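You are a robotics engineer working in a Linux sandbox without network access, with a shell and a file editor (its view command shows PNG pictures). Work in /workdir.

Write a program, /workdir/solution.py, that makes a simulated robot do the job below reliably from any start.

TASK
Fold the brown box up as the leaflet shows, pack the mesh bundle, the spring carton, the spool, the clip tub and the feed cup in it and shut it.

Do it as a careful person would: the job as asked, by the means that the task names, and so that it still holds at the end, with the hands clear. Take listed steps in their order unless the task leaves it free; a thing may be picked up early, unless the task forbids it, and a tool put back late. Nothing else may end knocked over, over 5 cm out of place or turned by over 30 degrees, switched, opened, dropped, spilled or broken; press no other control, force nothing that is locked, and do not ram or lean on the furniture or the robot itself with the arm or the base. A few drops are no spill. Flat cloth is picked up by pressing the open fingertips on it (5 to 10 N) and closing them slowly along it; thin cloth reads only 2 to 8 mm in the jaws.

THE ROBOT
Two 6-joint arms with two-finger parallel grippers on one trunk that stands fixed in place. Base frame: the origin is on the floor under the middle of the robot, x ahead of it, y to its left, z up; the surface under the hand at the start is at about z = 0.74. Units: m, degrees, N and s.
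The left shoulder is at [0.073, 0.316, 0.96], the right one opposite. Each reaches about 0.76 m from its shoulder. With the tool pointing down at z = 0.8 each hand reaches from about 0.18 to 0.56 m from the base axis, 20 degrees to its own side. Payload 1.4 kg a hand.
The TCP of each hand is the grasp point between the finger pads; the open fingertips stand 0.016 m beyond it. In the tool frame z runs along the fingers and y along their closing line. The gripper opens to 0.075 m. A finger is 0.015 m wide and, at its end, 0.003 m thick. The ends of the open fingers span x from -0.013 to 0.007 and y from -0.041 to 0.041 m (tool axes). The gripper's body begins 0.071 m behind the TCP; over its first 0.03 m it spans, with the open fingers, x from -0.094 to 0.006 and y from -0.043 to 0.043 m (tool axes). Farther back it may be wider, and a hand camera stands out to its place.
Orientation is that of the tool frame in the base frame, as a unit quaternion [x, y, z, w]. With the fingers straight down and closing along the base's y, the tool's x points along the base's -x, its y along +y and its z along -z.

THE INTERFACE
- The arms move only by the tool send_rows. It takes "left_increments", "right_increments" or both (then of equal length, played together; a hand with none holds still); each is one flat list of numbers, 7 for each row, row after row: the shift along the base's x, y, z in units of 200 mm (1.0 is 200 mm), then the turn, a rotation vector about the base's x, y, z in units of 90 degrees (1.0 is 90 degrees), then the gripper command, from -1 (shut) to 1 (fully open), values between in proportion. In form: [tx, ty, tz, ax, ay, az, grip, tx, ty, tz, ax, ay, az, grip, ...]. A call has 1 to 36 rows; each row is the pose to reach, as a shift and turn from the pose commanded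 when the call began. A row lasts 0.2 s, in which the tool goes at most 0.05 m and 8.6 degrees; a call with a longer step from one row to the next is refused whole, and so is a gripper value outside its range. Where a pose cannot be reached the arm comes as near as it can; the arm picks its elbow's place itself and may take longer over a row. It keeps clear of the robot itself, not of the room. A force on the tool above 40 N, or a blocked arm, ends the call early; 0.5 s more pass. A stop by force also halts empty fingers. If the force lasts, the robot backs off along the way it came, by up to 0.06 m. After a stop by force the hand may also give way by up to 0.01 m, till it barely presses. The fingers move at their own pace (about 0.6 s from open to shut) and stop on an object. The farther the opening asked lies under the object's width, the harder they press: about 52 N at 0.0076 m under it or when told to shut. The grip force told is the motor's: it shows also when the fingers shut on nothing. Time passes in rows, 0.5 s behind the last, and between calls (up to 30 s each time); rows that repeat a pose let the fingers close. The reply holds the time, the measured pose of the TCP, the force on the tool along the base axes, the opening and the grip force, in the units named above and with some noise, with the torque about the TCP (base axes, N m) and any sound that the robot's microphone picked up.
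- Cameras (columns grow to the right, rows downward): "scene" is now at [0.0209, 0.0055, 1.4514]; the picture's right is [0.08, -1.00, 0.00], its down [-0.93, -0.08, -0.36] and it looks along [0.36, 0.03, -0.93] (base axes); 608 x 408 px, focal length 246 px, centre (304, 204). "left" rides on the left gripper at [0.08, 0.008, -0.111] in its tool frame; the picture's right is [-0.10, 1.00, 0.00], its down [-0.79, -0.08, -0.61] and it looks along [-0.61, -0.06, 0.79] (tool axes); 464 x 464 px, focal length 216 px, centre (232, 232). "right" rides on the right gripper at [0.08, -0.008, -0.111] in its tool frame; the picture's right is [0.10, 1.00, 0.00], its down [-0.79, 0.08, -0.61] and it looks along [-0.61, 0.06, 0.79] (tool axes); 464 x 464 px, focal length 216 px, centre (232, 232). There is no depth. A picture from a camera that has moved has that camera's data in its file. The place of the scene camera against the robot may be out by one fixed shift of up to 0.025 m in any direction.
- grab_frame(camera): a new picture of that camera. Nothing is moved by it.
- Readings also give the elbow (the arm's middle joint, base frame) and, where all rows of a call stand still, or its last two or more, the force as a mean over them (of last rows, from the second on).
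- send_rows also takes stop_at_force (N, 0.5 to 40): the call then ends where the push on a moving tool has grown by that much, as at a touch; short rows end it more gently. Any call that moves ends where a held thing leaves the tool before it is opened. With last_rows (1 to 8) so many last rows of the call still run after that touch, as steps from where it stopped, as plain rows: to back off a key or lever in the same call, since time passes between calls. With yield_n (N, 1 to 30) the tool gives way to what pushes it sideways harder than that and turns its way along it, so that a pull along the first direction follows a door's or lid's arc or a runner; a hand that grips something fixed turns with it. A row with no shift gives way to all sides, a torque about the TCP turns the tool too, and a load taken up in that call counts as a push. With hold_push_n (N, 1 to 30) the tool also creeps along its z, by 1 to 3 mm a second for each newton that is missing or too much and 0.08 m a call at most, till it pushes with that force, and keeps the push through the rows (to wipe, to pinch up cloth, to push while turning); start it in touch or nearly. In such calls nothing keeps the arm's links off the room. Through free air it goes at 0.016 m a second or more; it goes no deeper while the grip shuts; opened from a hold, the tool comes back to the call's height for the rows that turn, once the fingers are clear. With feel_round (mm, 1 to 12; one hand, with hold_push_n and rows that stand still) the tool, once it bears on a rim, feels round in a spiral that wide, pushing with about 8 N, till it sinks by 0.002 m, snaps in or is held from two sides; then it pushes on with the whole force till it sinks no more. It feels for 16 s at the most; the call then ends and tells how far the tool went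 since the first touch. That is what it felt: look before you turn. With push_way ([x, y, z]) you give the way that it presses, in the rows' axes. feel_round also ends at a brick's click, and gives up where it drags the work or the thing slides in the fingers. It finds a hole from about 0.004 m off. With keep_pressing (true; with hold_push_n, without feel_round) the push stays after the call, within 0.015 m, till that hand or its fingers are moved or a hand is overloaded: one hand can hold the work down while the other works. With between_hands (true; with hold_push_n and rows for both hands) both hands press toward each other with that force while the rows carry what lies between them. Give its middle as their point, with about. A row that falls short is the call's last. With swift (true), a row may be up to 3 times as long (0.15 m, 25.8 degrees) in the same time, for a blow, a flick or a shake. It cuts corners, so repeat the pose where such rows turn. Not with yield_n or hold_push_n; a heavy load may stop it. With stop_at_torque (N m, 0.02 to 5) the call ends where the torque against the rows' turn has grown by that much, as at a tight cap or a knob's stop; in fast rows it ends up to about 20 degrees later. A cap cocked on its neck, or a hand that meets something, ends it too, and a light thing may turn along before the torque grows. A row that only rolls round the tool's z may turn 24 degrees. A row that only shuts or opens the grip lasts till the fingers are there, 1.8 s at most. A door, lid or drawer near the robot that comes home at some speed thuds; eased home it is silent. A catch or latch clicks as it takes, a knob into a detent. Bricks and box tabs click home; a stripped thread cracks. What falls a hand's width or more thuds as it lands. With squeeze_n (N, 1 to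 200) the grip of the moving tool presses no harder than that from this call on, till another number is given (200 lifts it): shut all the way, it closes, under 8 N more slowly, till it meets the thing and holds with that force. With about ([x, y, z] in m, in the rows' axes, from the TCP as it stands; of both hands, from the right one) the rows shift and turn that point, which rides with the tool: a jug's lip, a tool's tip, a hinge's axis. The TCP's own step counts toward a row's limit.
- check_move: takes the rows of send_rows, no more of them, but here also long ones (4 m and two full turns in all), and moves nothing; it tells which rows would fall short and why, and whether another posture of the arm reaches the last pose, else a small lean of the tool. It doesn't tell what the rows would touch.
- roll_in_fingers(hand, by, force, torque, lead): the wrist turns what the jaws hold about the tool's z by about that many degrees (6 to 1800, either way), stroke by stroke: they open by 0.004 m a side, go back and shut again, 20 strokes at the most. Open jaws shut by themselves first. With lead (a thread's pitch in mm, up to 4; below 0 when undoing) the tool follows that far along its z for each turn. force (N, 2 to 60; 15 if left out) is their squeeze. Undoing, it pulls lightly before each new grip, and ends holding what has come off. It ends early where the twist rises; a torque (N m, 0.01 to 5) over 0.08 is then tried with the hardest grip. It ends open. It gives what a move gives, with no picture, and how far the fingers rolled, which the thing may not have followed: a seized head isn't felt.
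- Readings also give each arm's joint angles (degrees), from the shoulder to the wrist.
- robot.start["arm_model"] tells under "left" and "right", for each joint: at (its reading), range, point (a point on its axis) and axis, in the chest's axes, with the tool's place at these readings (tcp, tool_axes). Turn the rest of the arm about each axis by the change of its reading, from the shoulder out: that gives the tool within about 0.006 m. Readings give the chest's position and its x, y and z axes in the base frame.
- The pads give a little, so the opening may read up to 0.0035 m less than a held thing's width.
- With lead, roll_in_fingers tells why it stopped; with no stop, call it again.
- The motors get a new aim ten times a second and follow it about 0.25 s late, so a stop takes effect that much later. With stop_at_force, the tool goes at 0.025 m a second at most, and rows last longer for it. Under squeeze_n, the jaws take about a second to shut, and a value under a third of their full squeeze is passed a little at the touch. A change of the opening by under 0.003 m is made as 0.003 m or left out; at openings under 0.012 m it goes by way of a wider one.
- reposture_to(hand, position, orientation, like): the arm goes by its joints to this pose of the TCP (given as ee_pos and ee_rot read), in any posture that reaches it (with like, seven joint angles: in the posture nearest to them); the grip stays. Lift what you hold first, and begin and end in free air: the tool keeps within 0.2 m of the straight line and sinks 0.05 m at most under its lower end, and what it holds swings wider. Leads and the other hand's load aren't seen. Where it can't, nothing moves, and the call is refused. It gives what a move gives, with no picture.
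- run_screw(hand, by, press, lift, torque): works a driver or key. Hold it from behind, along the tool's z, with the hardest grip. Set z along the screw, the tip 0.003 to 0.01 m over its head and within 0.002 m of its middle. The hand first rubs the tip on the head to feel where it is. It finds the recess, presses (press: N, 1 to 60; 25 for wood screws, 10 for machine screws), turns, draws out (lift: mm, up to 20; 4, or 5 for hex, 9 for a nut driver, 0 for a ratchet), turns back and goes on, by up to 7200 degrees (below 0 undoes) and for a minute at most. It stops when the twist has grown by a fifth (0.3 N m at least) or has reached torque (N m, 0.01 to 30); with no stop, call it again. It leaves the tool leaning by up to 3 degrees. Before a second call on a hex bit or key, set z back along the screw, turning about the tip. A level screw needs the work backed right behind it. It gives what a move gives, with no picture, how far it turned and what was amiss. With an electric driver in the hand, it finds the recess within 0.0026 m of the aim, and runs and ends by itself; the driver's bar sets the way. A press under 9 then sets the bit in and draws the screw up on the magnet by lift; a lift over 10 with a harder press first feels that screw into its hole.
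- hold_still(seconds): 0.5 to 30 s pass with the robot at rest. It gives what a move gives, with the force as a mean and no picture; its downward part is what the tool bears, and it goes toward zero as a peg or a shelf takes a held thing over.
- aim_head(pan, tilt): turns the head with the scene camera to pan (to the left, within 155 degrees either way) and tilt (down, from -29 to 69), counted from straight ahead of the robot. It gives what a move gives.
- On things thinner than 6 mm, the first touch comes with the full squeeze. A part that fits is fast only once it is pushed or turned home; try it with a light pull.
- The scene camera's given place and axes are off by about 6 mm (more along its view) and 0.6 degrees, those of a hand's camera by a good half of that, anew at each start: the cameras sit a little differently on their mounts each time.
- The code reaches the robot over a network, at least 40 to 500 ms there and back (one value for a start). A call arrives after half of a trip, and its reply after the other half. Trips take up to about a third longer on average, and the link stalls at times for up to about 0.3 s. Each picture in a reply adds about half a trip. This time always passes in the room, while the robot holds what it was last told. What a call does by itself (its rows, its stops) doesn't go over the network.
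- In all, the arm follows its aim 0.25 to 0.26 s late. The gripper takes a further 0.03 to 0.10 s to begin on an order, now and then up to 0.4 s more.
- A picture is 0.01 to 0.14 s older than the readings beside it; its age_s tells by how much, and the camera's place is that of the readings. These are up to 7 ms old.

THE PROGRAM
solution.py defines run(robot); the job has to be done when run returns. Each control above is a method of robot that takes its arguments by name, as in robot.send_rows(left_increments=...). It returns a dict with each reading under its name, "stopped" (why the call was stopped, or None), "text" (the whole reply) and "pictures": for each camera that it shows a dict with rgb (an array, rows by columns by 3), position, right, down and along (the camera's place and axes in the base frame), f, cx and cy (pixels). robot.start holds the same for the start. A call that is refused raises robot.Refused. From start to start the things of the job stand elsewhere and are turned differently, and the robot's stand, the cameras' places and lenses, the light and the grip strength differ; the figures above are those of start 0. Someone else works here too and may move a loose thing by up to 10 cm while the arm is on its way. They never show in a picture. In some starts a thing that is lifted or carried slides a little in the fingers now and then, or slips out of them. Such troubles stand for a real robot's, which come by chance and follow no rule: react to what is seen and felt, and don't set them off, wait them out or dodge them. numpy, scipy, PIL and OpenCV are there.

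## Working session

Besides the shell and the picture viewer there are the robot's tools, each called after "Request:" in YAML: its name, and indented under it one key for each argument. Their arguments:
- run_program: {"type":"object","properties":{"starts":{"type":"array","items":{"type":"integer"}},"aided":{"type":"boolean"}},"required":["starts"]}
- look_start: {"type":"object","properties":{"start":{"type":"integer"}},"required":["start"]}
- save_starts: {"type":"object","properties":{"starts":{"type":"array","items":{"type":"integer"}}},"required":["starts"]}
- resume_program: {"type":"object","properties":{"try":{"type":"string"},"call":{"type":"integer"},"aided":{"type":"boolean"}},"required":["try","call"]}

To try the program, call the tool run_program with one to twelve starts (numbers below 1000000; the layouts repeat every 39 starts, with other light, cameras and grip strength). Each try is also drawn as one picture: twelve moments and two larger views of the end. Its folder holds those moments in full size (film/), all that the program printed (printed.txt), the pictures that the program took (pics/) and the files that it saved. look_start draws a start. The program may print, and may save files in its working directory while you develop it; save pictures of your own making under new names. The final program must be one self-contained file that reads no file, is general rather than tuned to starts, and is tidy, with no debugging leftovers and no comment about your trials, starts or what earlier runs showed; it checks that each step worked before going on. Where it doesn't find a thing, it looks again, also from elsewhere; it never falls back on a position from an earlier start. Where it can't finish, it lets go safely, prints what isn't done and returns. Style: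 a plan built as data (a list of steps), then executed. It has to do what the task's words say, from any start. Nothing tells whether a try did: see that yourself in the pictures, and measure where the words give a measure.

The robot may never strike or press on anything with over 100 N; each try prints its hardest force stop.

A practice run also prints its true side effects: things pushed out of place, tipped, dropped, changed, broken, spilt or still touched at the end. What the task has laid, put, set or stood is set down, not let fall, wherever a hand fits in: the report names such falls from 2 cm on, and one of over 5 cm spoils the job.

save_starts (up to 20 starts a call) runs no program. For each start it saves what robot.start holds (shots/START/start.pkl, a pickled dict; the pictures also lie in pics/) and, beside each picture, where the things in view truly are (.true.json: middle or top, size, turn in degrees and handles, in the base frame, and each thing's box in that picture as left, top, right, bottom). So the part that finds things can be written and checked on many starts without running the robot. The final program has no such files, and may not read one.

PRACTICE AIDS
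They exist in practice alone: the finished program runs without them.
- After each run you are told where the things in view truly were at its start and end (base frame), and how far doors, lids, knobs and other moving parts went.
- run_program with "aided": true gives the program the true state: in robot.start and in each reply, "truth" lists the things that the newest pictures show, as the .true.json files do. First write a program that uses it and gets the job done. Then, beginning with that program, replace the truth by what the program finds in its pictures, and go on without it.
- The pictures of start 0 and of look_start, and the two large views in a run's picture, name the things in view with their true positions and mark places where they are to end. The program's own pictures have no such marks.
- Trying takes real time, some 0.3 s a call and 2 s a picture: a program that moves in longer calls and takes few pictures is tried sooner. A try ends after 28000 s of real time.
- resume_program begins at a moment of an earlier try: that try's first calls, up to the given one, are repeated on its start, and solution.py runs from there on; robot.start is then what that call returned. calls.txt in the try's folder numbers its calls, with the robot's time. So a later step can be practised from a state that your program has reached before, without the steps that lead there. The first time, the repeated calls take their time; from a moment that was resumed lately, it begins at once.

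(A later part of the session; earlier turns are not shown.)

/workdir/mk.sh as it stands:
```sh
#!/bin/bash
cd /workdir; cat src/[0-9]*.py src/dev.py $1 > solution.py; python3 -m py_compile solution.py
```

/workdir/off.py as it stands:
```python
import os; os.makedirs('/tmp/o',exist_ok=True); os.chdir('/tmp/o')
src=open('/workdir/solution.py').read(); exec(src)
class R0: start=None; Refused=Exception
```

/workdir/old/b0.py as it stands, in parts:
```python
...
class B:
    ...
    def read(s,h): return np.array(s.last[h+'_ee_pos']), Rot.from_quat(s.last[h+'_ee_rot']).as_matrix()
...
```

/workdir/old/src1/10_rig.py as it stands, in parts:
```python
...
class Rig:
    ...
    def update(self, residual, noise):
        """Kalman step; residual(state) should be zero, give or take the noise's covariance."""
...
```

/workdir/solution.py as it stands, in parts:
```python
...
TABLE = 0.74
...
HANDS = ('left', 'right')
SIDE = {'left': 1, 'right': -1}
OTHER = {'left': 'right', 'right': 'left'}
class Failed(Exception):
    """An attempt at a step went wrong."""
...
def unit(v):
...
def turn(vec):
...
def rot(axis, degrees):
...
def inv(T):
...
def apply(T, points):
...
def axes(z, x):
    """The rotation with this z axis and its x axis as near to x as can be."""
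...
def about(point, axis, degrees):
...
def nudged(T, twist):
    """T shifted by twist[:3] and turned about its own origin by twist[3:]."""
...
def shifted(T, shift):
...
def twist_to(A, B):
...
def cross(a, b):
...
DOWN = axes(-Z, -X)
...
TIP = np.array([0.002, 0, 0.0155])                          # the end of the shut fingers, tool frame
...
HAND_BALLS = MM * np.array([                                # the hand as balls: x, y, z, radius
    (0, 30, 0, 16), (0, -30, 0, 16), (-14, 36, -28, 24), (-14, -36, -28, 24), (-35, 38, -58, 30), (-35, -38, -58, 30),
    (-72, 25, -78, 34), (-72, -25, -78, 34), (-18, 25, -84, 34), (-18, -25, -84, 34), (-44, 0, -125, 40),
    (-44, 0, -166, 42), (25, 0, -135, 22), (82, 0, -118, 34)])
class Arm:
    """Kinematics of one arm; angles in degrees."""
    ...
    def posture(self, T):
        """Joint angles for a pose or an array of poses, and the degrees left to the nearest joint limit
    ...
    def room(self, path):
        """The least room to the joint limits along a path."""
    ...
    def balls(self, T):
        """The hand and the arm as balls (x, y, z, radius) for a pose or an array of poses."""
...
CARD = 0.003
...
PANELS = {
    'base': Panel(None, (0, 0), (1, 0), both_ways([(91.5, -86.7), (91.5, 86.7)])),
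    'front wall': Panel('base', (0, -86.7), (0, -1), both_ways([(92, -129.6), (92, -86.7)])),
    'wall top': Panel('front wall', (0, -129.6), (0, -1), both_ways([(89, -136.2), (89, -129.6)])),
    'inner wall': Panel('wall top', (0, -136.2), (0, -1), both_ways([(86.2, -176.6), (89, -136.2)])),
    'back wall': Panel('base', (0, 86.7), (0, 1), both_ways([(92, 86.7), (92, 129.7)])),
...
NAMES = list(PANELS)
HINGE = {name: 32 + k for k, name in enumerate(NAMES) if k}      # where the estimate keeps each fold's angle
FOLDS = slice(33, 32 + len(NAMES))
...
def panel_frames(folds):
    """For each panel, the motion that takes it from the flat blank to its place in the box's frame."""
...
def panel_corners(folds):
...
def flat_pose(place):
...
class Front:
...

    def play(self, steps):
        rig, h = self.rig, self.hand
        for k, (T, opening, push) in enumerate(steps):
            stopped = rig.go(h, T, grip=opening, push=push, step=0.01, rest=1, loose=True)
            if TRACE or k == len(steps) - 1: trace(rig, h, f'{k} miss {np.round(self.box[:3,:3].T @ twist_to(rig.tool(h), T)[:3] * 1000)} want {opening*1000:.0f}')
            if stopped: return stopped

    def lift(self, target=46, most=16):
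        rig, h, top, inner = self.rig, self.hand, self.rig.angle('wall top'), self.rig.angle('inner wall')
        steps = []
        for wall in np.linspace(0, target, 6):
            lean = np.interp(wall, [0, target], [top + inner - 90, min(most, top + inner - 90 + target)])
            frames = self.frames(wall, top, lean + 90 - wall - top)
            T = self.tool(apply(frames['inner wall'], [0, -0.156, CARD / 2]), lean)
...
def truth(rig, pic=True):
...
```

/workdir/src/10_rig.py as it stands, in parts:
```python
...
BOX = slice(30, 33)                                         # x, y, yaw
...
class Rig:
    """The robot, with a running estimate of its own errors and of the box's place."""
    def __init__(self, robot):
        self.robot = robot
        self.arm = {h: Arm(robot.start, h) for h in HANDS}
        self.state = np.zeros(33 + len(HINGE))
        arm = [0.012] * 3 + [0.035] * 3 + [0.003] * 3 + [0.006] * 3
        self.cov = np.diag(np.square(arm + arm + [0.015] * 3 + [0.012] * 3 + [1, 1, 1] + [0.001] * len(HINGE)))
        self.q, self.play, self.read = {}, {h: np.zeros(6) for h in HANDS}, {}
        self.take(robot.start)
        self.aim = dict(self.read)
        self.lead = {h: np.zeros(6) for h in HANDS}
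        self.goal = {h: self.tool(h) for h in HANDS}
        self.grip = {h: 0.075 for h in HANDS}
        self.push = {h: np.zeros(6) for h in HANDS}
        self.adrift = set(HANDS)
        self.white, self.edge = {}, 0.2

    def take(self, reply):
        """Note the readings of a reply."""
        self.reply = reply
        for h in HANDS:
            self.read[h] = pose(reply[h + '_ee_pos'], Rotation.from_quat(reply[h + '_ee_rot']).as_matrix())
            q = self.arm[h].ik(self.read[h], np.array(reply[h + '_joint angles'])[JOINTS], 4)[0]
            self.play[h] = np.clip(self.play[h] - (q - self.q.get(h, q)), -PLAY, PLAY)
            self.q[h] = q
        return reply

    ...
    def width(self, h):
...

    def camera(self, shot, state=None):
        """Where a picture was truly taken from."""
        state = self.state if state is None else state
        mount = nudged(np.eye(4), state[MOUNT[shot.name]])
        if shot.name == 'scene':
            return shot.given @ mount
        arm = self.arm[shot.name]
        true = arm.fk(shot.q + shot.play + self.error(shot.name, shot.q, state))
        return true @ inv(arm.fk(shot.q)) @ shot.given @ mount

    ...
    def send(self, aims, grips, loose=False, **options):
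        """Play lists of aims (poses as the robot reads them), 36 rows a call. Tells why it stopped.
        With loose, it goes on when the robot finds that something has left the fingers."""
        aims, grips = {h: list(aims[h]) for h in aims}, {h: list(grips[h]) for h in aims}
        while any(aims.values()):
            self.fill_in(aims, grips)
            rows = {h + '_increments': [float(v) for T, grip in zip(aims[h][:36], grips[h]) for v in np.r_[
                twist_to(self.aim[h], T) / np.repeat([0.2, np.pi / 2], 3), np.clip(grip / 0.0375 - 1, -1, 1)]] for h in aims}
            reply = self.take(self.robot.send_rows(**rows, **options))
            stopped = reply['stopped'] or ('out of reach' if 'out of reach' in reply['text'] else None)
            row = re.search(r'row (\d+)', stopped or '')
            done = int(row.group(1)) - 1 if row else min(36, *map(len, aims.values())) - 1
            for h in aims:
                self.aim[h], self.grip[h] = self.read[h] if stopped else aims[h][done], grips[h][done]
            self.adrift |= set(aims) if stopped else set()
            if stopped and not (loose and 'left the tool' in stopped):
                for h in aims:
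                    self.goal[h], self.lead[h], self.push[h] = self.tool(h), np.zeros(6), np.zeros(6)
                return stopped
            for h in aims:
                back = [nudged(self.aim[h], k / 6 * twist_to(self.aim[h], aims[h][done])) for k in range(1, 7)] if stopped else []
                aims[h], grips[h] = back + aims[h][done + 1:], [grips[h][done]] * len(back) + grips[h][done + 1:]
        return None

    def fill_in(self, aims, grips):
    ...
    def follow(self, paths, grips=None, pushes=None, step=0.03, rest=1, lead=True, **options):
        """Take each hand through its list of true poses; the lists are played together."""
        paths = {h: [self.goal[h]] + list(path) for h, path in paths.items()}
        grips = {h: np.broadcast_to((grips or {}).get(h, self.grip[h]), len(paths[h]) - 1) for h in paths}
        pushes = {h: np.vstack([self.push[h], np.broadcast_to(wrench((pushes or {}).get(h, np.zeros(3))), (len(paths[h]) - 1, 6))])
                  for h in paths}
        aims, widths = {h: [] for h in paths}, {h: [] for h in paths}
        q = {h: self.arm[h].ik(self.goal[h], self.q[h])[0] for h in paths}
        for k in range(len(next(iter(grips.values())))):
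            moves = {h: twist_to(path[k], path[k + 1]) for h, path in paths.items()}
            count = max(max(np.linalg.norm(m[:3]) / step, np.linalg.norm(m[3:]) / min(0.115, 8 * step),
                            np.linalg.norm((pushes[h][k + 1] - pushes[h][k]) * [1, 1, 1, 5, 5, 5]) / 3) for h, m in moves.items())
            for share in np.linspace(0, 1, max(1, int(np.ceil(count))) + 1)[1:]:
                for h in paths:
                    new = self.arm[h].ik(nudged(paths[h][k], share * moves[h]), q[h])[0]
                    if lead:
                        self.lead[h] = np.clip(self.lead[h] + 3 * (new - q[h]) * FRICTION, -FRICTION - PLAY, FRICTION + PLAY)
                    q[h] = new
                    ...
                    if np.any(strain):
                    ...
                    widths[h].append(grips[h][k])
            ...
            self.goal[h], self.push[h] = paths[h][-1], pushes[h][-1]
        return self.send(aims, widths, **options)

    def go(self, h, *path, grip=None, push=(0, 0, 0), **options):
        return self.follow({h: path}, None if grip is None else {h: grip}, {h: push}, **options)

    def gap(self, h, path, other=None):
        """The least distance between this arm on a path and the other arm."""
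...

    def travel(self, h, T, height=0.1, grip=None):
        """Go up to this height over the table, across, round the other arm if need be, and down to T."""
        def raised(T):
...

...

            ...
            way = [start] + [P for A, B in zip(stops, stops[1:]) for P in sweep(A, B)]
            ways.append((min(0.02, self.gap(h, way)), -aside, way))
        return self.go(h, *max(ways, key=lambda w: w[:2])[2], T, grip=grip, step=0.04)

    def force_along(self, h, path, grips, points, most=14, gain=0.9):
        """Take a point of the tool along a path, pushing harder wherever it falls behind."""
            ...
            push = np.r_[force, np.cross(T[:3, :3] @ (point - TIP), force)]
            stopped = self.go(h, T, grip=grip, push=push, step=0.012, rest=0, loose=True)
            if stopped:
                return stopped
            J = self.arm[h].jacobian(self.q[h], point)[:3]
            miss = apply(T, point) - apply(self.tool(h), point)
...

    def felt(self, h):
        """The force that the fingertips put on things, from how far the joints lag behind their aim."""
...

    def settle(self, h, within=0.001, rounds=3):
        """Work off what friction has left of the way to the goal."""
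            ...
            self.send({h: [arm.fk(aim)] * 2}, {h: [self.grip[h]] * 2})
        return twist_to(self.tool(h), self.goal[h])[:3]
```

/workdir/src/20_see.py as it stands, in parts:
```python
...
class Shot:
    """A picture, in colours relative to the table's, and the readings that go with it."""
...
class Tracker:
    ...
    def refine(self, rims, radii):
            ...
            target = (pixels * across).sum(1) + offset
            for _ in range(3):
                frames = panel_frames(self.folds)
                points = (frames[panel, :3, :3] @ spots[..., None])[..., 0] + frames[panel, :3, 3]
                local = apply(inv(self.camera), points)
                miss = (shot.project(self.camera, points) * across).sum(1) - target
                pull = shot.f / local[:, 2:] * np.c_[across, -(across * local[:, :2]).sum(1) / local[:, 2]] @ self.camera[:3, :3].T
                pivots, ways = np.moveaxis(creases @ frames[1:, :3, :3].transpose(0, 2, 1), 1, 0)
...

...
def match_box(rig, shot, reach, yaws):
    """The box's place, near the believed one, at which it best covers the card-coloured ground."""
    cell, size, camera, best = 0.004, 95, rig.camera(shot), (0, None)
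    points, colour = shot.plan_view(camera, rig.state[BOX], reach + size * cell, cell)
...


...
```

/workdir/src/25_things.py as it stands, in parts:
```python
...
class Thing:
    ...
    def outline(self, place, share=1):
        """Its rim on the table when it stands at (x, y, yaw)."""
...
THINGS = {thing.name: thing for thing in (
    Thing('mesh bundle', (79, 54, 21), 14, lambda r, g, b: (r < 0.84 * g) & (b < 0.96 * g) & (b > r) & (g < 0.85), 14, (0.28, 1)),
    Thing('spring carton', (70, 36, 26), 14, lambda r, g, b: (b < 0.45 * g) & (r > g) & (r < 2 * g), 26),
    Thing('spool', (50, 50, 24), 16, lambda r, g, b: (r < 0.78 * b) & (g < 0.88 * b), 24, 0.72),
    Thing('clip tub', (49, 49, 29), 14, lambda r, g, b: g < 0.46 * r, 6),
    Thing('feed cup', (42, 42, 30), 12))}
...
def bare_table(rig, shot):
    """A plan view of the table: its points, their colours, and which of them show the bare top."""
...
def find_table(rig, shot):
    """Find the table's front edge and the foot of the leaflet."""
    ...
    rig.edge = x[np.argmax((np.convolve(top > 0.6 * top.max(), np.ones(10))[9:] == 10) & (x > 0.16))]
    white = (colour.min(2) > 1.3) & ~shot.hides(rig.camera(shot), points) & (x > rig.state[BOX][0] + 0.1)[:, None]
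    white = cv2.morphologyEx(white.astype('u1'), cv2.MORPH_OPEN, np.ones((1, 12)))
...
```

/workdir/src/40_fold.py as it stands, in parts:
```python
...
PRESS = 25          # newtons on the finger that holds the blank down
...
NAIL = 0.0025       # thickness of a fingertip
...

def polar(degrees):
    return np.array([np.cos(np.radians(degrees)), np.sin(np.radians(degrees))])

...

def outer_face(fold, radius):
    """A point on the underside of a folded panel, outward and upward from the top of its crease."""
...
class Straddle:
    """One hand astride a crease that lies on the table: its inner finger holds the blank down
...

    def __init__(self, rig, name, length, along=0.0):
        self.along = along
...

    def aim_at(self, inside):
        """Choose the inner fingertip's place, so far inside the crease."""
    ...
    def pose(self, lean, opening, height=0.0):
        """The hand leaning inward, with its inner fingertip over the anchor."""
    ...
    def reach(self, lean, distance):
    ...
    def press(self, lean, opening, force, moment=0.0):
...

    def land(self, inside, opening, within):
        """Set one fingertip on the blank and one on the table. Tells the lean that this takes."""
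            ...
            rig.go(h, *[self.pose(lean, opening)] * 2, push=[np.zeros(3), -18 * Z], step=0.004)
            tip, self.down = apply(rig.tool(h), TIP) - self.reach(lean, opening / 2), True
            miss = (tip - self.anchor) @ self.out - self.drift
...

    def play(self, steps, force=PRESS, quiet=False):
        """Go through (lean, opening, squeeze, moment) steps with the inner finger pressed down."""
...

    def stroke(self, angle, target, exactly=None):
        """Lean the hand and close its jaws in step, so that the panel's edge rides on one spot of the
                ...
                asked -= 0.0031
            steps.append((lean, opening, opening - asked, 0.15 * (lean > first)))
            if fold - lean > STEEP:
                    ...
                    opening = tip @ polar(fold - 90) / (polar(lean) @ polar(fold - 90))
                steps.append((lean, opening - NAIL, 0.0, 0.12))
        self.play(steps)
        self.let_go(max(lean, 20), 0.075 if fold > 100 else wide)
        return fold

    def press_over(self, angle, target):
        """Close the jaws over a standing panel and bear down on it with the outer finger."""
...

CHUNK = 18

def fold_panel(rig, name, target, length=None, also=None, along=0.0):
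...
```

View /workdir/pics/m.png

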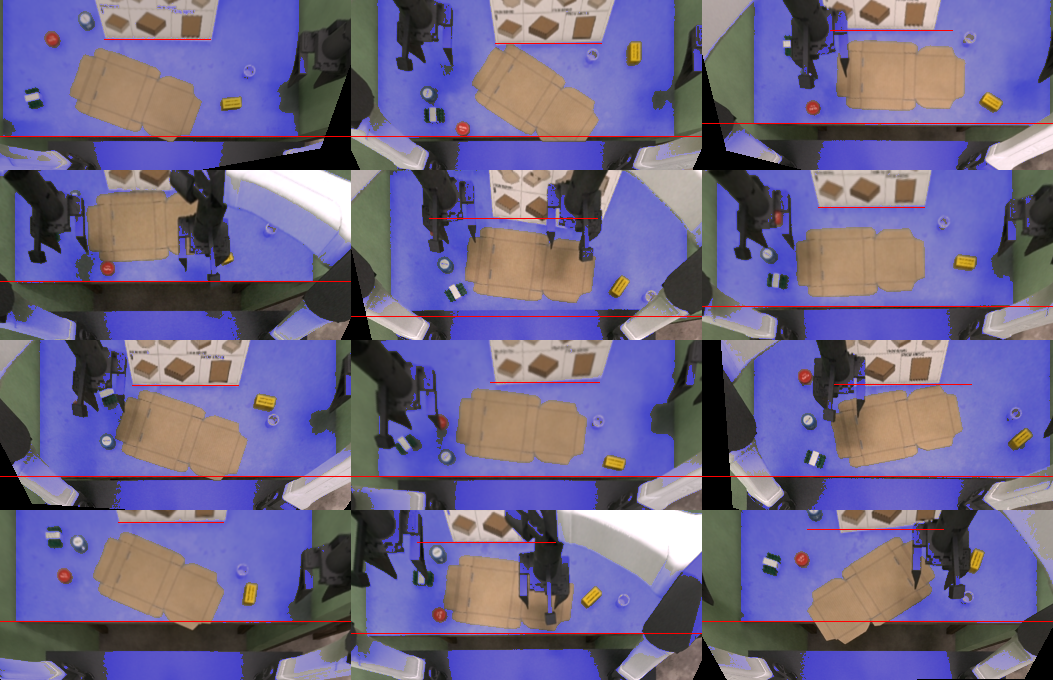

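```bash
cd /workdir && cat > /tmp/ed.py <<'EOF'
import re
s=open('/workdir/src/10_rig.py').read()
s=s.replace("        self.white, self.edge = {}, 0.2\n","        self.white, self.edge, self.leaflet, self.places, self.clicks = {}, 0.16, np.array([1.0, 0, 0]), {}, 0\n")
s=s.replace("        self.reply = reply\n","        self.reply = reply\n        self.clicks += sum(line.count('click') for line in reply.get('text', '').split('\\n') if line.startswith('heard'))\n")
s=s.replace("        self.take(robot.start)\n","").replace("        self.aim = dict(self.read)\n","        self.white, self.edge, self.leaflet, self.places, self.clicks = {}, 0.16, np.array([1.0, 0, 0]), {}, 0\n        self.take(robot.start)\n        self.aim = dict(self.read)\n")
s=s.replace("        self.adrift = set(HANDS)\n        self.white, self.edge, self.leaflet, self.places, self.clicks = {}, 0.16, np.array([1.0, 0, 0]), {}, 0\n","        self.adrift = set(HANDS)\n")
s=s.replace('''    def camera(self, shot''','''    def expect(self, angles):
        for name, angle in angles.items():
            self.state[HINGE[name]] = np.radians(angle)

    def doubt(self, part, spread):
        """Allow for a change in this part of the estimate."""
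        index = np.arange(len(self.state))[part]
        self.cov[index, index] += np.square(spread)

    def camera(self, shot''')
s=s.replace("36 rows a call. Tells why it stopped.","36 rows a call; a stop is a failure.")
s=s.replace('''                return stopped
            for h in aims:
                back''','''                raise Failed(stopped)
            for h in aims:
                back''').replace('''+ grips[h][done + 1:]
        return None
''','''+ grips[h][done + 1:]
''')
s=s.replace("        return self.send(aims, widths, **options)","        self.send(aims, widths, **options)").replace("        return self.follow({h: path}","        self.follow({h: path}")
s=s.replace('''    def travel(self, h, T, height=0.1, grip=None):''','''    def clearance(self, h, path):
        """The least distance of the hand on a path from the robot's plate and from the leaflet."""
        x, y, z, radius = np.moveaxis(self.arm[h].balls(np.array(path))[..., :len(HAND_BALLS), :], -1, 0)
        foot, right, left = self.leaflet
        plate = np.hypot(np.maximum(0, x - 0.15), np.maximum(0, abs(z - 0.87) - 0.02))
        leaflet = np.linalg.norm(np.maximum(0, [foot + 0.25 * (z - TABLE) - x, np.maximum(right - y, y - left), z - TABLE - 0.33]), axis=0)
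        return (np.minimum(plate, leaflet) - radius).min()

    def ease(self, h, path):
        """How much room a path leaves to joint limits and obstacles: 10 is ample, below 0 too little."""
        return min(10, self.arm[h].room(path), 500 * self.gap(h, path), 3 + 500 * self.clearance(h, path))

    def travel(self, h, T, height=0.1, grip=None, step=0.04):''')
s=s.replace("        return self.go(h, *max(ways, key=lambda w: w[:2])[2], T, grip=grip, step=0.04)","        self.go(h, *max(ways, key=lambda w: w[:2])[2], T, grip=grip, step=step, loose=True)")
s=s.replace("ways.append((min(0.02, self.gap(h, way)), -aside, way))","ways.append((min(0.02, self.gap(h, way), 0.015 + self.clearance(h, way)), -aside, way))")
s=s.replace('''            stopped = self.go(h, T, grip=grip, push=push, step=0.012, rest=0, loose=True)
            if stopped:
                return stopped
''','''            self.go(h, T, grip=grip, push=push, step=0.012, rest=0, loose=True)
''')
s=re.sub(r"            if TRACE: trace.*\n        return None\n","",s)
a=s.index("    def felt(self"); b=s.index("    def settle(self")
s=s[:a]+s[b:]
s=s.replace("        return twist_to(self.tool(h), self.goal[h])[:3]\n","")
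open('/workdir/src/10_rig.py','w').write(s)

s=open('/workdir/src/25_things.py').read()
s=s.replace("& (x > rig.state[BOX][0] + 0.1)[:, None]","& (x > rig.state[BOX][0] + 0.1)[:, None] & (abs(y) < 0.42)")
open('/workdir/src/25_things.py','w').write(s)
EOF
python3 /tmp/ed.py
cat > src/30_moves.py <<'EOF'


# ---------------------------------------------------------------- common moves

HOME = {h: pose([0.21, 0.45 * SIDE[h], 0.99], DOWN) for h in HANDS}


def tool_at(tip, R):
    return pose(tip - R @ TIP, R)


def wrench_at(T, point, force):
    return np.r_[force, np.cross(point - apply(T, TIP), force)]


def hand_for(rig, y):
    """The hand on the side of the box's lid (y > 0) or of its front."""
    return 'left' if y * rig.box()[1, 1] > 0 else 'right'


def headroom(rig):
    """A height at which the fingertips pass over the box."""
    return max(0.085, 0.04 + max(corners[:, 2].max() for corners in panel_corners(rig.state[FOLDS])))


def park(rig, *hands):
    for h in hands:
        if np.linalg.norm(twist_to(rig.goal[h], HOME[h])) > 0.001:
            rig.travel(h, HOME[h], headroom(rig) if h == hand_for(rig, 1) else 0.1)


def withdraw(rig, h, far=0.08):
    """Take the load off a hand and draw it back along its fingers."""
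    T = rig.goal[h]
    rig.go(h, T, shifted(T, 0.006 * Z), shifted(T, 0.01 * Z - far * T[:3, 2]), loose=True)


def leaning(rig, y, lean):
    """The hand leaning toward the box's lid (y > 0) or front, with its camera toward the robot."""
    across = rig.box()[:3, 0]
    return rot(across, -lean * np.sign(y)) @ axes(-Z, -np.sign(across[0]) * across)


def bear_down(rig, h, T, opening, force):
    rig.travel(h, shifted(T, 0.012 * Z), 0.09, opening)
    rig.go(h, T, T, push=[np.zeros(3), -force * Z], step=0.006)


def pin_lid(rig):
    """Hold the flat lid down with the shut fingers."""
    bear_down(rig, hand_for(rig, 1), tool_at(apply(rig.box(), [0, 0.22, 0]), leaning(rig, 1, 35)), 0.0, 20)


def hold_base(rig, y, lean, force):
    """Hold the base down with the open fingers, leaning away from the other hand."""
    box = rig.box()
    R = box[:3, :3] @ rot(X, -lean * np.sign(y)) @ axes(-Z, np.sign(y) * Y)
    bear_down(rig, hand_for(rig, y), tool_at(apply(box, [0, y, 0]), R), 0.075, force)


def observe(rig, camera, *loose):
    """Bring the estimate of the box up to date; loose is as for fit_box."""
    rig.doubt(BOX, [0.003, 0.003, 0.02])
    rig.doubt(FOLDS, 0.03 * (rig.state[FOLDS] > 0.05))
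    rig.doubt([HINGE[name] for name, _, _ in loose], 0.5)
    shot = rig.look(camera)
    if not fit_box(rig, shot, loose):
        rig.doubt(BOX, [0.05, 0.05, 0.3])
        if not fit_box(rig, shot, loose, match_box(rig, shot, 0.13, np.arange(-40, 41, 2))):
            raise Failed('the box is not to be made out')


# ---------------------------------------------------------------- looking round

def find_blank(rig):
    """Move the arms out of view, and find the blank and the table's edge."""
    rig.follow({h: [HOME[h]] for h in HANDS}, step=0.04)
    rig.take(rig.robot.aim_head(pan=0, tilt=62))
    shot = rig.look('scene')
    rig.state[BOX] = 0.42, 0.05, 0
    rig.state[BOX] = match_box(rig, shot, 0.3, np.r_[-60:61:3, 120:241:3])
    if not fit_box(rig, shot):
        raise Failed('the blank is not to be made out')
    find_table(rig, shot)


def calibrate(rig, h):
    """Look at the blank from several sides, to learn where this hand truly is."""
    s, fitted = SIDE[h], 0
    rig.look(h)
    middle = np.r_[np.clip(rig.state[BOX][0], 0.35, 0.46), rig.state[BOX][1], TABLE]
    for shift, yaw, lean in (((-0.04, 0.06, 0.15), 45, (0, -10)), ((-0.03, 0.02, 0.08), 90, (-20, 0)), ((-0.05, -0.04, 0.08), 10, (-25, 0)),
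                             ((0, 0, 0.08), 50, (10, -25)), ((-0.05, 0.05, 0.07), 110, (0, 0))):
        T = pose(middle + np.multiply(shift, [1, s, 1]), turn(np.radians([lean[0] * s, lean[1], 0])) @ rot(Z, -s * yaw) @ DOWN)
        while rig.arm[h].room([T]) < 3 and T[0, 3] > 0.25:
            T = shifted(T, 0.01 * unit((rig.arm[h].points[0] - T[:3, 3]) * [1, 1, 0]))
        rig.travel(h, T, 0.07)
        shot = rig.look(h)
        fitted += fitted > 0 and fit_box(rig, shot) or fit_box(rig, shot, (), match_box(rig, shot, 0.12, np.arange(-12, 13, 1.5)))
    park(rig, h)
    if fitted < 4:
        observe(rig, 'scene')
        raise Failed('the %s hand does not see the blank well' % h)


def work_place(rig):
    """Where both hands can best work on the flat blank."""
    toward = 1 if np.cos(rig.state[BOX][2]) > 0 else -1
    return np.array([min(max(0.345, rig.edge + 0.103), rig.leaflet[0] - 0.172), -0.11 * toward, np.pi * (toward < 0)])


def packing_place(rig):
    return np.array([min(max(0.33, rig.edge + 0.078), work_place(rig)[0]), 0, work_place(rig)[2]])


def way_to(rig, place):
    """The box's places on a slide to this one; it turns about the middle of the blank."""
    start, middle = rig.state[BOX], np.array([0, 0.075, 0])
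    ends = apply(flat_pose(start), middle), apply(flat_pose(place), middle)
    yaws = start[2] + np.linspace(0, 1, 8) * ((place[2] - start[2] + np.pi) % (2 * np.pi) - np.pi)
    return [np.r_[(point - turn(yaw * Z) @ middle)[:2], yaw] for point, yaw in zip(np.linspace(*ends, 8), yaws)]


def is_at(rig, place, within=0.012):
    way = way_to(rig, place)
    return np.linalg.norm((way[-1] - way[0]) * [1, 1, 0.15]) < within


def slide_box(rig, where):
    """Slide the box under two fingertips to the place that where tells."""
    place = where(rig)
    if is_at(rig, place):
        return
    way = [flat_pose(p) for p in way_to(rig, place)]
    spots = [(x, y) for y in (0.03, 0.2, -0.02) for x in (0, 0.035, -0.035)]
    holds = [(h, tool_at(np.array([*spot, 0]), axes(-Z, [*polar(a), 0]))) for spot in spots for h in HANDS for a in range(0, 360, 45)
             if a % 180 == 0 or spot[0] == 0 or rig.angle('left side') < 5]
    h, hold = max(holds, key=lambda c: min(10, rig.arm[c[0]].room([B @ c[1] for B in way]), 500 * rig.clearance(c[0], [B @ c[1] for B in way])))
    park(rig, OTHER[h])
    rig.travel(h, shifted(way[0] @ hold, 0.06 * Z), headroom(rig), 0.07)
    observe(rig, h)
    way = [flat_pose(p) for p in way_to(rig, place)]
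    bear_down(rig, h, way[0] @ hold, 0.07, 11)
    hold, shift = inv(way[0]) @ rig.tool(h), (way[-1] @ hold)[:3, 3] - (way[0] @ hold)[:3, 3]
    push = -11 * Z + 2.3 * shift / max(0.005, np.linalg.norm(shift))
    rig.go(h, *[B @ hold for B in way[1:]], push=push, step=0.012, rest=2)
    for _ in range(3):
        miss = twist_to(rig.tool(h), way[-1] @ hold) * [1, 1, 0, 0, 0, 1]
        if np.linalg.norm(miss[:2]) > 0.004:
            rig.go(h, nudged(rig.goal[h], miss), push=push, step=0.006, rest=2)
    moved = rig.tool(h) @ inv(hold)
    rig.state[BOX] = moved[0, 3], moved[1, 3], np.arctan2(moved[1, 0], moved[0, 0])
    rig.go(h, rig.tool(h), push=-11 * Z, rest=0, step=0.006)
    withdraw(rig, h, 0.05)
    observe(rig, h)
    if not is_at(rig, place):
        raise Failed('the box did not follow')
EOF
cat > src/35_handle.py <<'EOF'


# ---------------------------------------------------------------- handling the things

SEEN = 0.66         # how well a thing must show to be believed
PAD = np.array([0, 0, 0.008])
BERTHS = {'spring carton': (0.043, -0.036), 'mesh bundle': (-0.0385, -0.036),       # from the middle of the box, base axes
          'clip tub': (0.0535, 0.036), 'feed cup': (0.0, 0.036), 'spool': (-0.0535, 0.036)}


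def find_things(rig, names=THINGS):
    """Look for these things from the head, and with the hands for those that it does not show."""
    park(rig, *HANDS)
    views = [('scene', None)] + [(h, pose([x, SIDE[h] * y, 0.94], rot(Y, -15) @ DOWN)) for y in (0.42, 0.22) for x in (0.3, 0.45) for h in HANDS]
    missing = set(names)
    for camera, T in views:
        if T is not None:
            rig.travel(camera, T, 0.2)
        shot = rig.look(camera)
        for name in sorted(missing):
            place, shows = find_thing(rig, shot, THINGS[name], np.array([0.45, 0]), 0.68)
            if shows > SEEN:
                rig.places[name] = place
                missing.remove(name)
        if T is not None:
            park(rig, camera)
        if not missing:
            return
    raise Failed('not found: ' + ', '.join(sorted(missing)))


def floor_at(rig, place):
    return CARD if (abs(apply(inv(rig.box()), [*place[:2], TABLE])[:2]) < 0.085).all() else 0.0


def hand_at(place):
    return 'left' if place[1] > 0 else 'right'


def grasp_pose(rig, place, yaw, lean):
    """The hand round a thing, with its camera toward this yaw, leaning to the camera's side."""
    R = axes(-Z, [*polar(yaw), 0]) @ rot(Y, -lean)
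    return pose(np.r_[place[:2], TABLE + floor_at(rig, place) + 0.014 + 0.00006 * abs(lean)] - R @ PAD, R)


def finger_room(rig, thing, T, opening):
    """How far the open fingers stay from the other things."""
    fingers = apply(T, [(x, s * (opening / 2 + 0.004), 0) for x in (0.007, -0.008, -0.02) for s in (1, -1)])[:, :2]
    rims = [np.float32(THINGS[name].outline(place)[:, :2]) for name, place in rig.places.items() if name != thing.name]
    return min([0.02] + [-cv2.pointPolygonTest(rim, tuple(point), True) - 0.004 for rim in rims for point in fingers])


def best_grasp(rig, h, thing, place, leans=(0, 12, -12, 24, -24, 35, 44, 51), yaws=None):
    """The most upright grasp that leaves room: (ease, lean, yaw)."""
    if yaws is None:
        yaws = np.arange(0, 360, 15) if thing.round else np.degrees(place[2]) + np.array([0, 180])
    best = (-np.inf,)
    for lean in leans:
        for yaw in yaws:
            T = grasp_pose(rig, place, yaw, lean)
            path = [T, shifted(T, 0.06 * Z - 0.04 * T[:3, 2] * (lean > 30))]
            ease = min(10, rig.arm[h].room(path), 3 + 500 * rig.clearance(h, path), 1 + 1000 * finger_room(rig, thing, T, thing.width + 0.02))
            best = max(best, (ease - 0.01 * abs(rig.arm[h].posture(T)[0][5]), lean, yaw))
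        if best[0] > 2:
            break
    return best


def pick(rig, h, thing, height, leans):
    """Look at a thing from near and take it. Tells the lean of the grasp, and the hand's pose relative to the thing."""
    place, boxed = rig.places[thing.name], floor_at(rig, rig.places[thing.name]) > 0
    yaws = np.degrees(rig.state[BOX][2]) + np.array([0, 180]) if boxed and thing.round else None
    opening = min(0.075, thing.width + (0.012 if boxed else 0.026))
    for _ in range(3):
        ease, lean, yaw = best_grasp(rig, h, thing, place, leans, yaws)
        if ease < -8:
            raise Failed('no way to take the ' + thing.name)
        T = grasp_pose(rig, place, yaw, lean)
        rig.travel(h, shifted(T, 0.065 * Z - 0.04 * T[:3, 2] * (lean > 30)), height, 0.075)
        seen, shows = find_thing(rig, rig.look(h), thing, place, 0.13, floor_at(rig, place))
        if shows < SEEN:
            find_things(rig, [thing.name])
            seen = rig.places[thing.name]
        turned = (seen[2] - place[2] + np.pi / 2) % np.pi - np.pi / 2
        near = shows >= SEEN and np.linalg.norm(seen[:2] - place[:2]) < 0.02 and abs(turned) < 0.3
        place = rig.places[thing.name] = seen
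        if near:
            break
    else:
        raise Failed('the %s is not to be made out' % thing.name)
    yaw += np.degrees(turned)
    T = grasp_pose(rig, place, yaw, lean)
    rig.go(h, shifted(T, 0.04 * Z), T, grip=opening, step=0.012)
    rig.settle(h, 0.002)
    rig.go(h, T, grip=0.0, squeeze_n=thing.squeeze, rest=7)
    hold = inv(flat_pose([*place[:2], np.radians(yaw)])) @ shifted(rig.tool(h), -floor_at(rig, place) * Z)
    hold[1, 3] = 0
    if not holds(rig, h, thing):
        release(rig, h, 0.075)
        raise Failed('the %s is not in the fingers' % thing.name)
    return lean, hold


def holds(rig, h, thing):
    return -0.009 < rig.width(h) - thing.width < 0.006


def release(rig, h, opening):
    T = rig.goal[h]
    rig.go(h, T, grip=opening, rest=2, squeeze_n=200, loose=True)
    rig.go(h, shifted(T, 0.045 * Z), shifted(T, 0.075 * Z), grip=[opening, 0.075], step=0.012, loose=True)


def carry(rig, h, thing, hold, place, height):
    rig.travel(h, shifted(flat_pose(place) @ hold, 0.06 * Z), height, step=0.03)
    if not holds(rig, h, thing):
        rig.go(h, rig.goal[h], grip=0.075, squeeze_n=200, loose=True)
        find_things(rig, [thing.name])
        raise Failed('the %s slipped out' % thing.name)


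def set_down(rig, h, thing, hold, place):
    T = shifted(flat_pose(place) @ hold, floor_at(rig, place) * Z)
    rig.go(h, shifted(T, 0.048 * Z), step=0.012, loose=True)
    rig.settle(h, 0.0015)
    rig.go(h, shifted(T, 0.01 * Z), T, push=[np.zeros(3), -2 * Z], step=0.008, loose=True)
    rig.go(h, rig.tool(h), rest=0, loose=True)
    release(rig, h, thing.width + 0.009)
    seen, shows = find_thing(rig, rig.look(h), thing, place, 0.06, floor_at(rig, place))
    rig.places[thing.name] = seen
    if shows < SEEN:
        find_things(rig, [thing.name])


def in_the_way(rig, thing, place, margin=0.0):
    """Whether a thing would be in the way of the blank or the hands."""
    work, rim = work_place(rig), thing.outline(place)
    zone = rim[:, 0].max() > packing_place(rig)[0] - 0.17 - margin and rim[:, 0].min() < work[0] + 0.17 + margin
    swept = [abs(apply(inv(flat_pose(p)), rim)[:, :2] - [0, 0.075]) for p in way_to(rig, work)]
    return zone and abs(rim[:, 1]).min() < 0.355 + margin or any((r < np.array([0.15, 0.265]) + margin).all(1).any() for r in swept)


def spare_spot(rig, h, thing, leans):
    """A free spot at the side, from which the thing can be taken with the hand upright."""
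    points, _, bare = bare_table(rig, rig.look('scene'))
    free = cv2.distanceTransform((bare & (points[..., 0] > max(0.2, rig.edge))).astype('u1'), cv2.DIST_L2, 5) * 0.004
    spots = points[::3, ::3][(free[::3, ::3] > thing.radius + 0.008) & (SIDE[h] * points[::3, ::3, 1] > 0.25)][:, :2]
    for name, place in rig.places.items():
        if name != thing.name:
            spots = spots[np.linalg.norm(spots - place[:2], axis=1) > thing.radius + THINGS[name].radius + 0.015]
    for spot in sorted(spots, key=lambda spot: np.linalg.norm((spot - [0.42, 0.38 * SIDE[h]]) * [0.6, 1])):
        place = np.r_[spot, np.pi]
        if not in_the_way(rig, thing, place, 0.008) and all(best_grasp(rig, h, thing, place, [lean], [180])[0] > 4 for lean in leans):
            return place
    raise Failed('no spot for the ' + thing.name)


def is_ready(rig, name):
    thing, place = THINGS[name], rig.places[name]
    return not in_the_way(rig, thing, place) and best_grasp(rig, hand_at(place), thing, place, [0])[0] > 1


def put_aside(rig, name):
    """Move a thing that is in the way, or awkward to take, to a spot at the side."""
    if is_ready(rig, name):
        return
    thing, h = THINGS[name], hand_at(rig.places[name])
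    park(rig, h)
    lean = best_grasp(rig, h, thing, rig.places[name])[1]
    spot = spare_spot(rig, h, thing, {0, lean})
    _, hold = pick(rig, h, thing, 0.1, [lean])
    carry(rig, h, thing, hold, spot, 0.075)
    set_down(rig, h, thing, hold, spot)
    if not is_ready(rig, name):
        raise Failed('the %s is still in the way' % name)


def berth(rig, name):
    """Where a thing goes in the box."""
    box = rig.box()
    way = np.sign(box[0, 0])
    return np.r_[apply(box, [way * BERTHS[name][0], way * BERTHS[name][1] + 0.0035, 0])[:2], rig.state[BOX][2] + np.pi * (way > 0)]


def is_packed(rig, name):
    rim = apply(inv(rig.box()), THINGS[name].outline(rig.places[name]))
    miss = abs(rig.places[name] - berth(rig, name))
    return abs(rim[:, 0]).max() < 0.0835 and -0.072 < rim[:, 1].min() and rim[:, 1].max() < 0.08 and miss[0] < 0.006 and miss[1] < 0.01


def pack(rig, name):
    thing, h = THINGS[name], 'right' if name in ('spring carton', 'feed cup') else 'left'
    park(rig, OTHER[h])
    height = headroom(rig) + 0.01 if h == hand_for(rig, 1) else 0.09
    _, hold = pick(rig, h, thing, height, [0])
    carry(rig, h, thing, hold, berth(rig, name), height)
    observe(rig, h)
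    set_down(rig, h, thing, hold, berth(rig, name))
    if not is_packed(rig, name):
        raise Failed('the %s is not in its place' % name)
EOF
cat > /tmp/ed.py <<'EOF'
import re
s=open('/workdir/src/40_fold.py').read()
a=s.index("def polar("); b=s.index("def outer_face")
s=s[:a]+s[b:]
a=s.index("    def __init__(self, rig, name, length"); b=s.index("    def aim_at")
s=s[:a]+'''    def __init__(self, rig, name, along=0.0):
        self.rig, self.name, self.panel, self.along, self.drift = rig, name, PANELS[name], along, 0.0
        self.length, choices = self.panel.length, []
        for self.hand in HANDS:
            for self.way in (1, -1):
                self.aim_at(0.02)
                path = [self.pose(lean, 0.045) for lean in (0, 20, 40)]
                choices.append((rig.arm[self.hand].room(path), self.hand, self.way))
        _, self.hand, self.way = max(choices)

'''+s[b:]
s=s.replace('''    def land(self, inside, opening, within):''','''    def look(self):
        """How far the panel is folded."""
        observe(self.rig, self.hand, (self.name, 0, 100))
        return self.rig.angle(self.name)

    def hover(self):
        park(self.rig, OTHER[self.hand])
        self.aim_at(0.02)
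        self.rig.travel(self.hand, self.pose(0, 0.06, 0.058), 0.085, 0.075)

    def land(self, inside, opening, within):''')
s=s.replace('''        for _ in range(3):
            if self.down:
                rig.go(h, shifted(rig.goal[h], 0.01 * Z))
            self.aim_at(inside)
            rig.travel(h, self.pose(lean, opening, 0.008), 0.008 if self.down else 0.085, opening)
''','''        for again in range(3):
            if again:
                rig.go(h, shifted(rig.goal[h], 0.01 * Z))
            self.aim_at(inside)
            rig.go(h, self.pose(lean, opening, max(0.008, apply(rig.goal[h], TIP)[2] - TABLE)), self.pose(lean, opening, 0.008), grip=opening)
''').replace("tip, self.down = apply(rig.tool(h), TIP) - self.reach(lean, opening / 2), True","tip = apply(rig.tool(h), TIP) - self.reach(lean, opening / 2)")
a=s.index("    def play(self"); b=s.index("    def stroke(self")
s=s[:a]+'''    def play(self, steps):
        """Go through (lean, opening, squeeze, moment, force) steps with the inner finger pressed down."""
        self.rig.go(self.hand, *[self.pose(*s[:2]) for s in steps], grip=[s[1] - s[2] for s in steps],
                    push=[self.press(s[0], s[1], s[4], s[3]) for s in steps], step=0.02, rest=2, loose=True, squeeze_n=200)

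    def let_go(self, lean, opening):
        """Open the jaws and stand the hand up with the blank still held; then lift it a little."""
        rig, h = self.rig, self.hand
        steps = [(lean, width) for width in np.linspace(rig.width(h), opening, 4)[1:]] + [(lean / 2, opening), (0, opening)]
        self.play([(*step, 0, 0, 15) for step in steps])
        rig.go(h, rig.goal[h], shifted(rig.goal[h], 0.012 * Z))

'''+s[b:]
s=s.replace("steps.append((lean, opening, opening - asked, 0.15 * (lean > first)))","steps.append((lean, opening, opening - asked, 0.15 * (lean > first), PRESS + 2 - 0.13 * lean))")
s=s.replace("steps.append((lean, opening - NAIL, 0.0, 0.12))","steps.append((lean, opening - NAIL, 0.0, 0.12, PRESS + 2 - 0.13 * lean))")
s=re.sub(r" +(trace|log)\(.*\n","",s)
s=s.replace("        return fold\n","")
s=s[:s.index("CHUNK = 18")]+'''def fold_panel(rig, name, rest, steep, wind, over):
    """Fold a panel over until it stands at rest degrees by itself: by strokes that end at wind degrees at most,
    and, once it is steep, by pressing it to over degrees."""
    grip = Straddle(rig, name)
    grip.hover()
    angle, pressed = grip.look(), 0
    for _ in range(9):
        if angle >= rest - 2 * pressed:
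            break
        if angle < steep:
            grip.stroke(angle, wind)
        else:
            grip.press_over(angle, over + 2 * pressed)
            pressed += 1
        angle = grip.look()
    withdraw(rig, grip.hand, 0.06)
    if angle < rest - 6:
        raise Failed('the %s stands at %d degrees' % (name, angle))


def break_inner_crease(rig):
    """Start the fold between the front wall's top and the inner wall, while the hand has room for it."""
    grip = Straddle(rig, 'inner wall', 0.022)
    grip.hover()
    angle = grip.look()
    for _ in range(6):
        if angle >= 21:
            break
        grip.stroke(angle, 90, 0.001)
        angle = grip.look()
    withdraw(rig, grip.hand, 0.06)
    if angle < 18:
        raise Failed('the inner wall stays flat')


def straighten_side(rig, name):
    """Press a side up again that has sagged."""
    grip = Straddle(rig, name)
    grip.hover()
    grip.press_over(grip.look(), 98)
    angle = grip.look()
    withdraw(rig, grip.hand, 0.06)
    if angle < 74:
        raise Failed('the %s stands at %d degrees' % (name, angle))
'''
open('/workdir/src/40_fold.py','w').write(s)
EOF
python3 /tmp/ed.py
cat > src/45_ears.py <<'EOF'


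def sweep_ear(rig, h, name, target, height):
    """Sweep an ear inward with the shut fingers."""
    panel = PANELS[name]
    sense = -np.sign(panel.crease[0] * panel.out[1])

    def arc(lean, yaw):
        box = rig.box()
        hinge, out = apply(box, [np.sign(panel.crease[0]) * 0.0925, panel.crease[1], height]), box[:3, :3] @ panel.out
        rays = [rot(Z, -sense * fold) @ out for fold in np.linspace(rig.angle(name) - 24, target - 7, 12)]
        R = rot(np.cross(hinge - rig.arm[h].points[0], Z), lean)
        return [tool_at(hinge + 0.036 * ray, R @ rot(ray, -12 * sense * (lean == 0)) @ rot(Z, yaw) @ axes(-Z, -out)) for ray in rays]
    way = max([(lean, yaw) for lean in (0, 12, 22) for yaw in (0, 25, -25, 50, -50, 75, -75)], key=lambda way: rig.ease(h, arc(*way)))
    rig.travel(h, shifted(arc(*way)[0], (0.06 - height) * Z), 0.085, 0.0)
    observe(rig, h, (name, -10, 110))
    path = arc(*way)
    rig.go(h, shifted(path[0], (0.06 - height) * Z), path[0])
    rig.force_along(h, path[1:] + path[-1:], 0.0, TIP, most=5)
    rig.go(h, *path[-2:-7:-2], shifted(path[-6], (0.075 - height) * Z))
    rig.go(h, rig.goal[h], grip=0.075, rest=2)
    rig.expect({name: 80})
    observe(rig, h, (name, -10, 110))


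def fold_ears(rig, end, rest, target, height):
    """Hold the lid down and turn both ears at one end of the box inward."""
    h, names = hand_for(rig, -1), [side + ' ' + end + ' ear' for side in HANDS]
    park(rig, h)
    pin_lid(rig)
    for name in names:
        for more in (0, 6, 10):
            if rig.angle(name) < rest:
                sweep_ear(rig, h, name, target + more, height)
    withdraw(rig, OTHER[h])
    if min(map(rig.angle, names)) < rest - 3:
        raise Failed('the %s ears spring back' % end)
EOF
cat > src/50_front.py <<'EOF'


class End:
    """The hand that works on the chain of three panels at the box's front or back, with its camera toward the robot."""

    def __init__(self, rig, y, names):
        self.rig, self.hand, self.y, self.names = rig, hand_for(rig, y), y, names

    @property
    def out(self):
        return self.y * self.rig.box()[:3, 1]

    @property
    def axis(self):
        return self.y * self.rig.box()[:3, 0]

    @property
    def upright(self):
        return leaning(self.rig, self.y, 0)

    def frames(self, *angles):
        """The three panels' frames at these folds."""
        folds, index = self.rig.state[FOLDS].copy(), [NAMES.index(name) for name in self.names]
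        folds[np.subtract(index, 1)] = np.radians(angles)
        return self.rig.box() @ panel_frames(folds)[index]

    def tool(self, tip, lean, aside=0.0):
        """The hand leaning inward, with the middle between its fingertips so far outward from a point."""
        R = rot(self.axis, lean)
        return tool_at(tip + aside * R @ self.out, R @ self.upright)

    def pinch(self, where, opening, *loose):
        """Look, then go over a panel's free edge to the pose that where tells, and shut the jaws."""
        rig, h = self.rig, self.hand
        rig.travel(h, shifted(where(), -0.045 * where()[:3, 2]), 0.1, 0.06)
        observe(rig, h, *loose)
        T = where()
        rig.go(h, shifted(T, -0.04 * T[:3, 2]), T, grip=opening, step=0.012)
        rig.settle(h)
        rig.go(h, T, grip=0.0, rest=4)

    def play(self, steps):
        for T, opening, push in steps:
            self.rig.go(self.hand, T, grip=opening, push=push, step=0.01, loose=True)


class Front(End):
    def __init__(self, rig):
        super().__init__(rig, -1, ('front wall', 'wall top', 'inner wall'))

    def crease(self):
        """Pinch the inner wall, press its crease on the table and turn it far over."""
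        rig, h = self.rig, self.hand

        def step(fold):
            frame, aside = self.frames(0, rig.angle('wall top'), fold - rig.angle('wall top'))[2], 0.027 * self.upright[:, 0]
            T = self.tool(apply(frame, [0, -0.156, CARD / 2]) + aside, fold - 90)
            push = wrench_at(T, apply(frame, PANELS['inner wall'].crease) + aside, -18 * Z)
            return T, 0.0, push + np.r_[0, 0, 0, 0.17 * self.axis * (fold > 43)]

        def first():
            return max(42, rig.angle('wall top') + rig.angle('inner wall'))
        self.pinch(lambda: step(first())[0], 0.028, ('inner wall', 0, 90))
        steps = [step(fold) for fold in np.linspace(first(), 132, 9)]
        self.play(steps + [(step(98)[0], 0.0, np.zeros(6)), (step(87)[0], 0.03, np.zeros(6))])
        rig.go(h, shifted(rig.goal[h], 0.06 * Z), shifted(rig.goal[h], 0.065 * Z), grip=[0.03, 0.075], rest=2)
        observe(rig, h, ('inner wall', 0, 100))

    def lift(self):
        """Pinch the inner wall and lift the front wall by it."""
        rig, h = self.rig, self.hand

        def step(wall):
            top, rise = rig.angle('wall top'), rig.angle('wall top') + rig.angle('inner wall') - 90
            lean = np.interp(wall, [0, 46], [rise, min(16, rise + 46)])
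            frames = self.frames(wall, top, lean + 90 - wall - top)
            T = self.tool(apply(frames[2], [0, -0.156, CARD / 2]), lean)
            return T, 0.0, wrench_at(T, apply(frames[2], PANELS['inner wall'].crease), 4.5 * frames[0][:3, 2] * (wall > 0))
        self.pinch(lambda: step(rig.angle('front wall'))[0], 0.03)
        steps = [step(wall) for wall in np.linspace(rig.angle('front wall'), 46, 6)]
        self.play(steps + [(step(28)[0], 0.0, np.zeros(6)), (step(28)[0], 0.045, np.zeros(6))])
        rig.go(h, shifted(rig.goal[h], 0.05 * Z), shifted(rig.goal[h], 0.06 * Z), grip=[0.045, 0.075], rest=2)
        observe(rig, h, ('front wall', 0, 50))

    def roll(self):
        """Push the front wall up with one finger, and roll the inner wall over it with the other."""
        rig, h = self.rig, self.hand
        line, steps, aside = self.upright.T @ self.out, [], 0.05 * self.upright[:, 0]
        for wall in np.r_[np.arange(rig.angle('front wall') - 4, 86, 7), 89]:
            outer = apply(self.frames(wall, 0, 0)[0], [0, np.interp(wall, [30, 80], [-0.1235, -0.117]), -0.002]) + aside
            steps.append((self.tool(outer, np.interp(wall, [35, 80], [-48, -62]), -0.0375), 0.075))
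        steps += [(self.tool(outer, -62, -w / 2), w) for w in (0.068, 0.061, 0.054, 0.047)]
        for inner in np.arange(54, 178, 8):
            top = 1.8 * max(0, inner - 135)
            tip = apply(self.frames(89, top, inner - top)[2], [0, -0.165, -0.001]) + aside
            lean = min(-2, -np.degrees(np.arctan2((tip - outer)[2], (outer - tip) @ self.out)))
            opening = (outer - tip) @ self.out / np.cos(np.radians(lean))
            steps.append((self.tool(tip, lean, opening / 2), opening))
        path, grips = zip(*steps)
        rig.travel(h, shifted(path[0], 0.04 * self.out + 0.012 * Z), 0.12, 0.075)
        rig.go(h, path[0], step=0.01)
        rig.force_along(h, path[1:], grips[1:], [TIP + w / 2 * line for w in grips[1:]])
        for opening in (0.009, 0.006, 0.003):
            rig.go(h, rig.goal[h], grip=opening, rest=3, loose=True)

    def seat(self):
        """Clamp the doubled wall low down, and press its top with the edge of the gripper's body till the tabs click."""
        rig, h, heard = self.rig, self.hand, self.rig.clicks

        def at(height, opening, pitch):
            T = self.tool(apply(rig.box(), [0, -0.0885, height]) + 0.05 * self.upright[:, 0], 0, -opening / 2)
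            return about(apply(T, TIP), T[:3, 1], pitch) @ T
        rig.go(h, at(0.033, 0.01, 0), grip=0.008, loose=True)
        for opening, height, pitch in ((0.013, 0.028, 3), (0.016, 0.02, 6), (0.019, 0.012, 9), (0.019, 0.012, 12)):
            rig.go(h, at(height, opening, pitch), grip=opening, push=-5 * Z, step=0.005, loose=True)
        for opening in (0.012, 0.005, 0.0085):
            rig.go(h, at(0.012, max(opening, 0.01), 12), grip=opening, push=-4 * Z, step=0.005, rest=3, loose=True)
        for pitch, force in ((18, 4), (22, 4), (26, 4), (28, 10), (28, 16), (28, 22), (28, 28), (30, 31)):
            if rig.clicks < heard + 2:
                T = at(0.012, 0.01, pitch)
                rig.go(h, T, push=wrench_at(T, apply(T, [-0.094, 0, -0.071]), -force * Z), step=0.01, rest=2, loose=True)
        T = at(0.014, 0.01, 15)
        rig.go(h, T, step=0.01, loose=True)
        rig.go(h, T, shifted(T, 0.06 * Z), shifted(T, 0.07 * Z), grip=[0.03, 0.03, 0.075], step=0.015, rest=2, loose=True)


def crease_inner_wall(rig):
    pin_lid(rig)
    Front(rig).crease()
    withdraw(rig, hand_for(rig, 1))
    if rig.angle('inner wall') < 58:
        raise Failed('the inner wall springs back')


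def raise_front(rig):
    hold_base(rig, 0.04, 33, 23)
    for _ in range(3):
        if rig.angle('front wall') < 14:
            Front(rig).lift()
    if rig.angle('front wall') < 14:
        raise Failed('the front wall stays flat')


def lock_front(rig):
    if not rig.push[hand_for(rig, 1)].any():
        hold_base(rig, 0.04, 33, 23)
    front, heard = Front(rig), rig.clicks
    front.roll()
    front.seat()
    locked = {'front wall': 89.4, 'wall top': 79.5, 'inner wall': 99.5, 'left side': 88.5, 'right side': 88.5, 'left front ear': 90, 'right front ear': 90}
    rig.expect(locked if rig.clicks > heard else {'front wall': 50, 'wall top': 25, 'inner wall': 72})
    observe(rig, front.hand, ('front wall', 20, 92))
    withdraw(rig, OTHER[front.hand])
    if rig.angle('front wall') < 85:
        raise Failed('the tabs have not caught')
EOF
cat > src/60_lid.py <<'EOF'


class Lid(End):
    def __init__(self, rig):
        super().__init__(rig, 1, ('back wall', 'lid', 'lid flap'))

    def lift(self):
        """Pinch the flap and lift the lid by it, far enough to start the back wall's crease."""
        rig, h = self.rig, self.hand

        def at(rise):
            lid = min(0.4 * rise, 11)
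            return self.tool(apply(self.frames(rise - lid, lid, rig.angle('lid flap'))[2], [0, 0.305, CARD / 2]),
                             rise + rig.angle('lid flap') - 90 - min(3, 0.1 * rise))
        self.pinch(lambda: at(rig.angle('back wall') + rig.angle('lid')), 0.03)
        path = [at(rise) for rise in np.linspace(rig.angle('back wall') + rig.angle('lid'), 44, 9)]
        path = [T for T in path if rig.arm[h].room([T]) > 0]
        rig.go(h, *path[1:], push=[1.5 * -T[:3, 2] for T in path[1:]], step=0.015, rest=2, loose=True)
        rig.go(h, *path[-2:2:-1], step=0.015, rest=0, loose=True)
        rig.go(h, path[3], grip=0.03, rest=3, loose=True)
        withdraw(rig, h, 0.05)

    def behind(self, wall, lid, along, lean):
        """The shut fingers on the lid's outer face, so far from its crease."""
        return self.tool(apply(self.frames(wall, lid, 90)[1], [0, 0.1297 + along, -0.003]), lean)

    def push_up(self):
        """Get under the lid's end. Tells the way on from there till the back wall stands."""
        rig, first = self.rig, self.rig.angle('back wall') - 4
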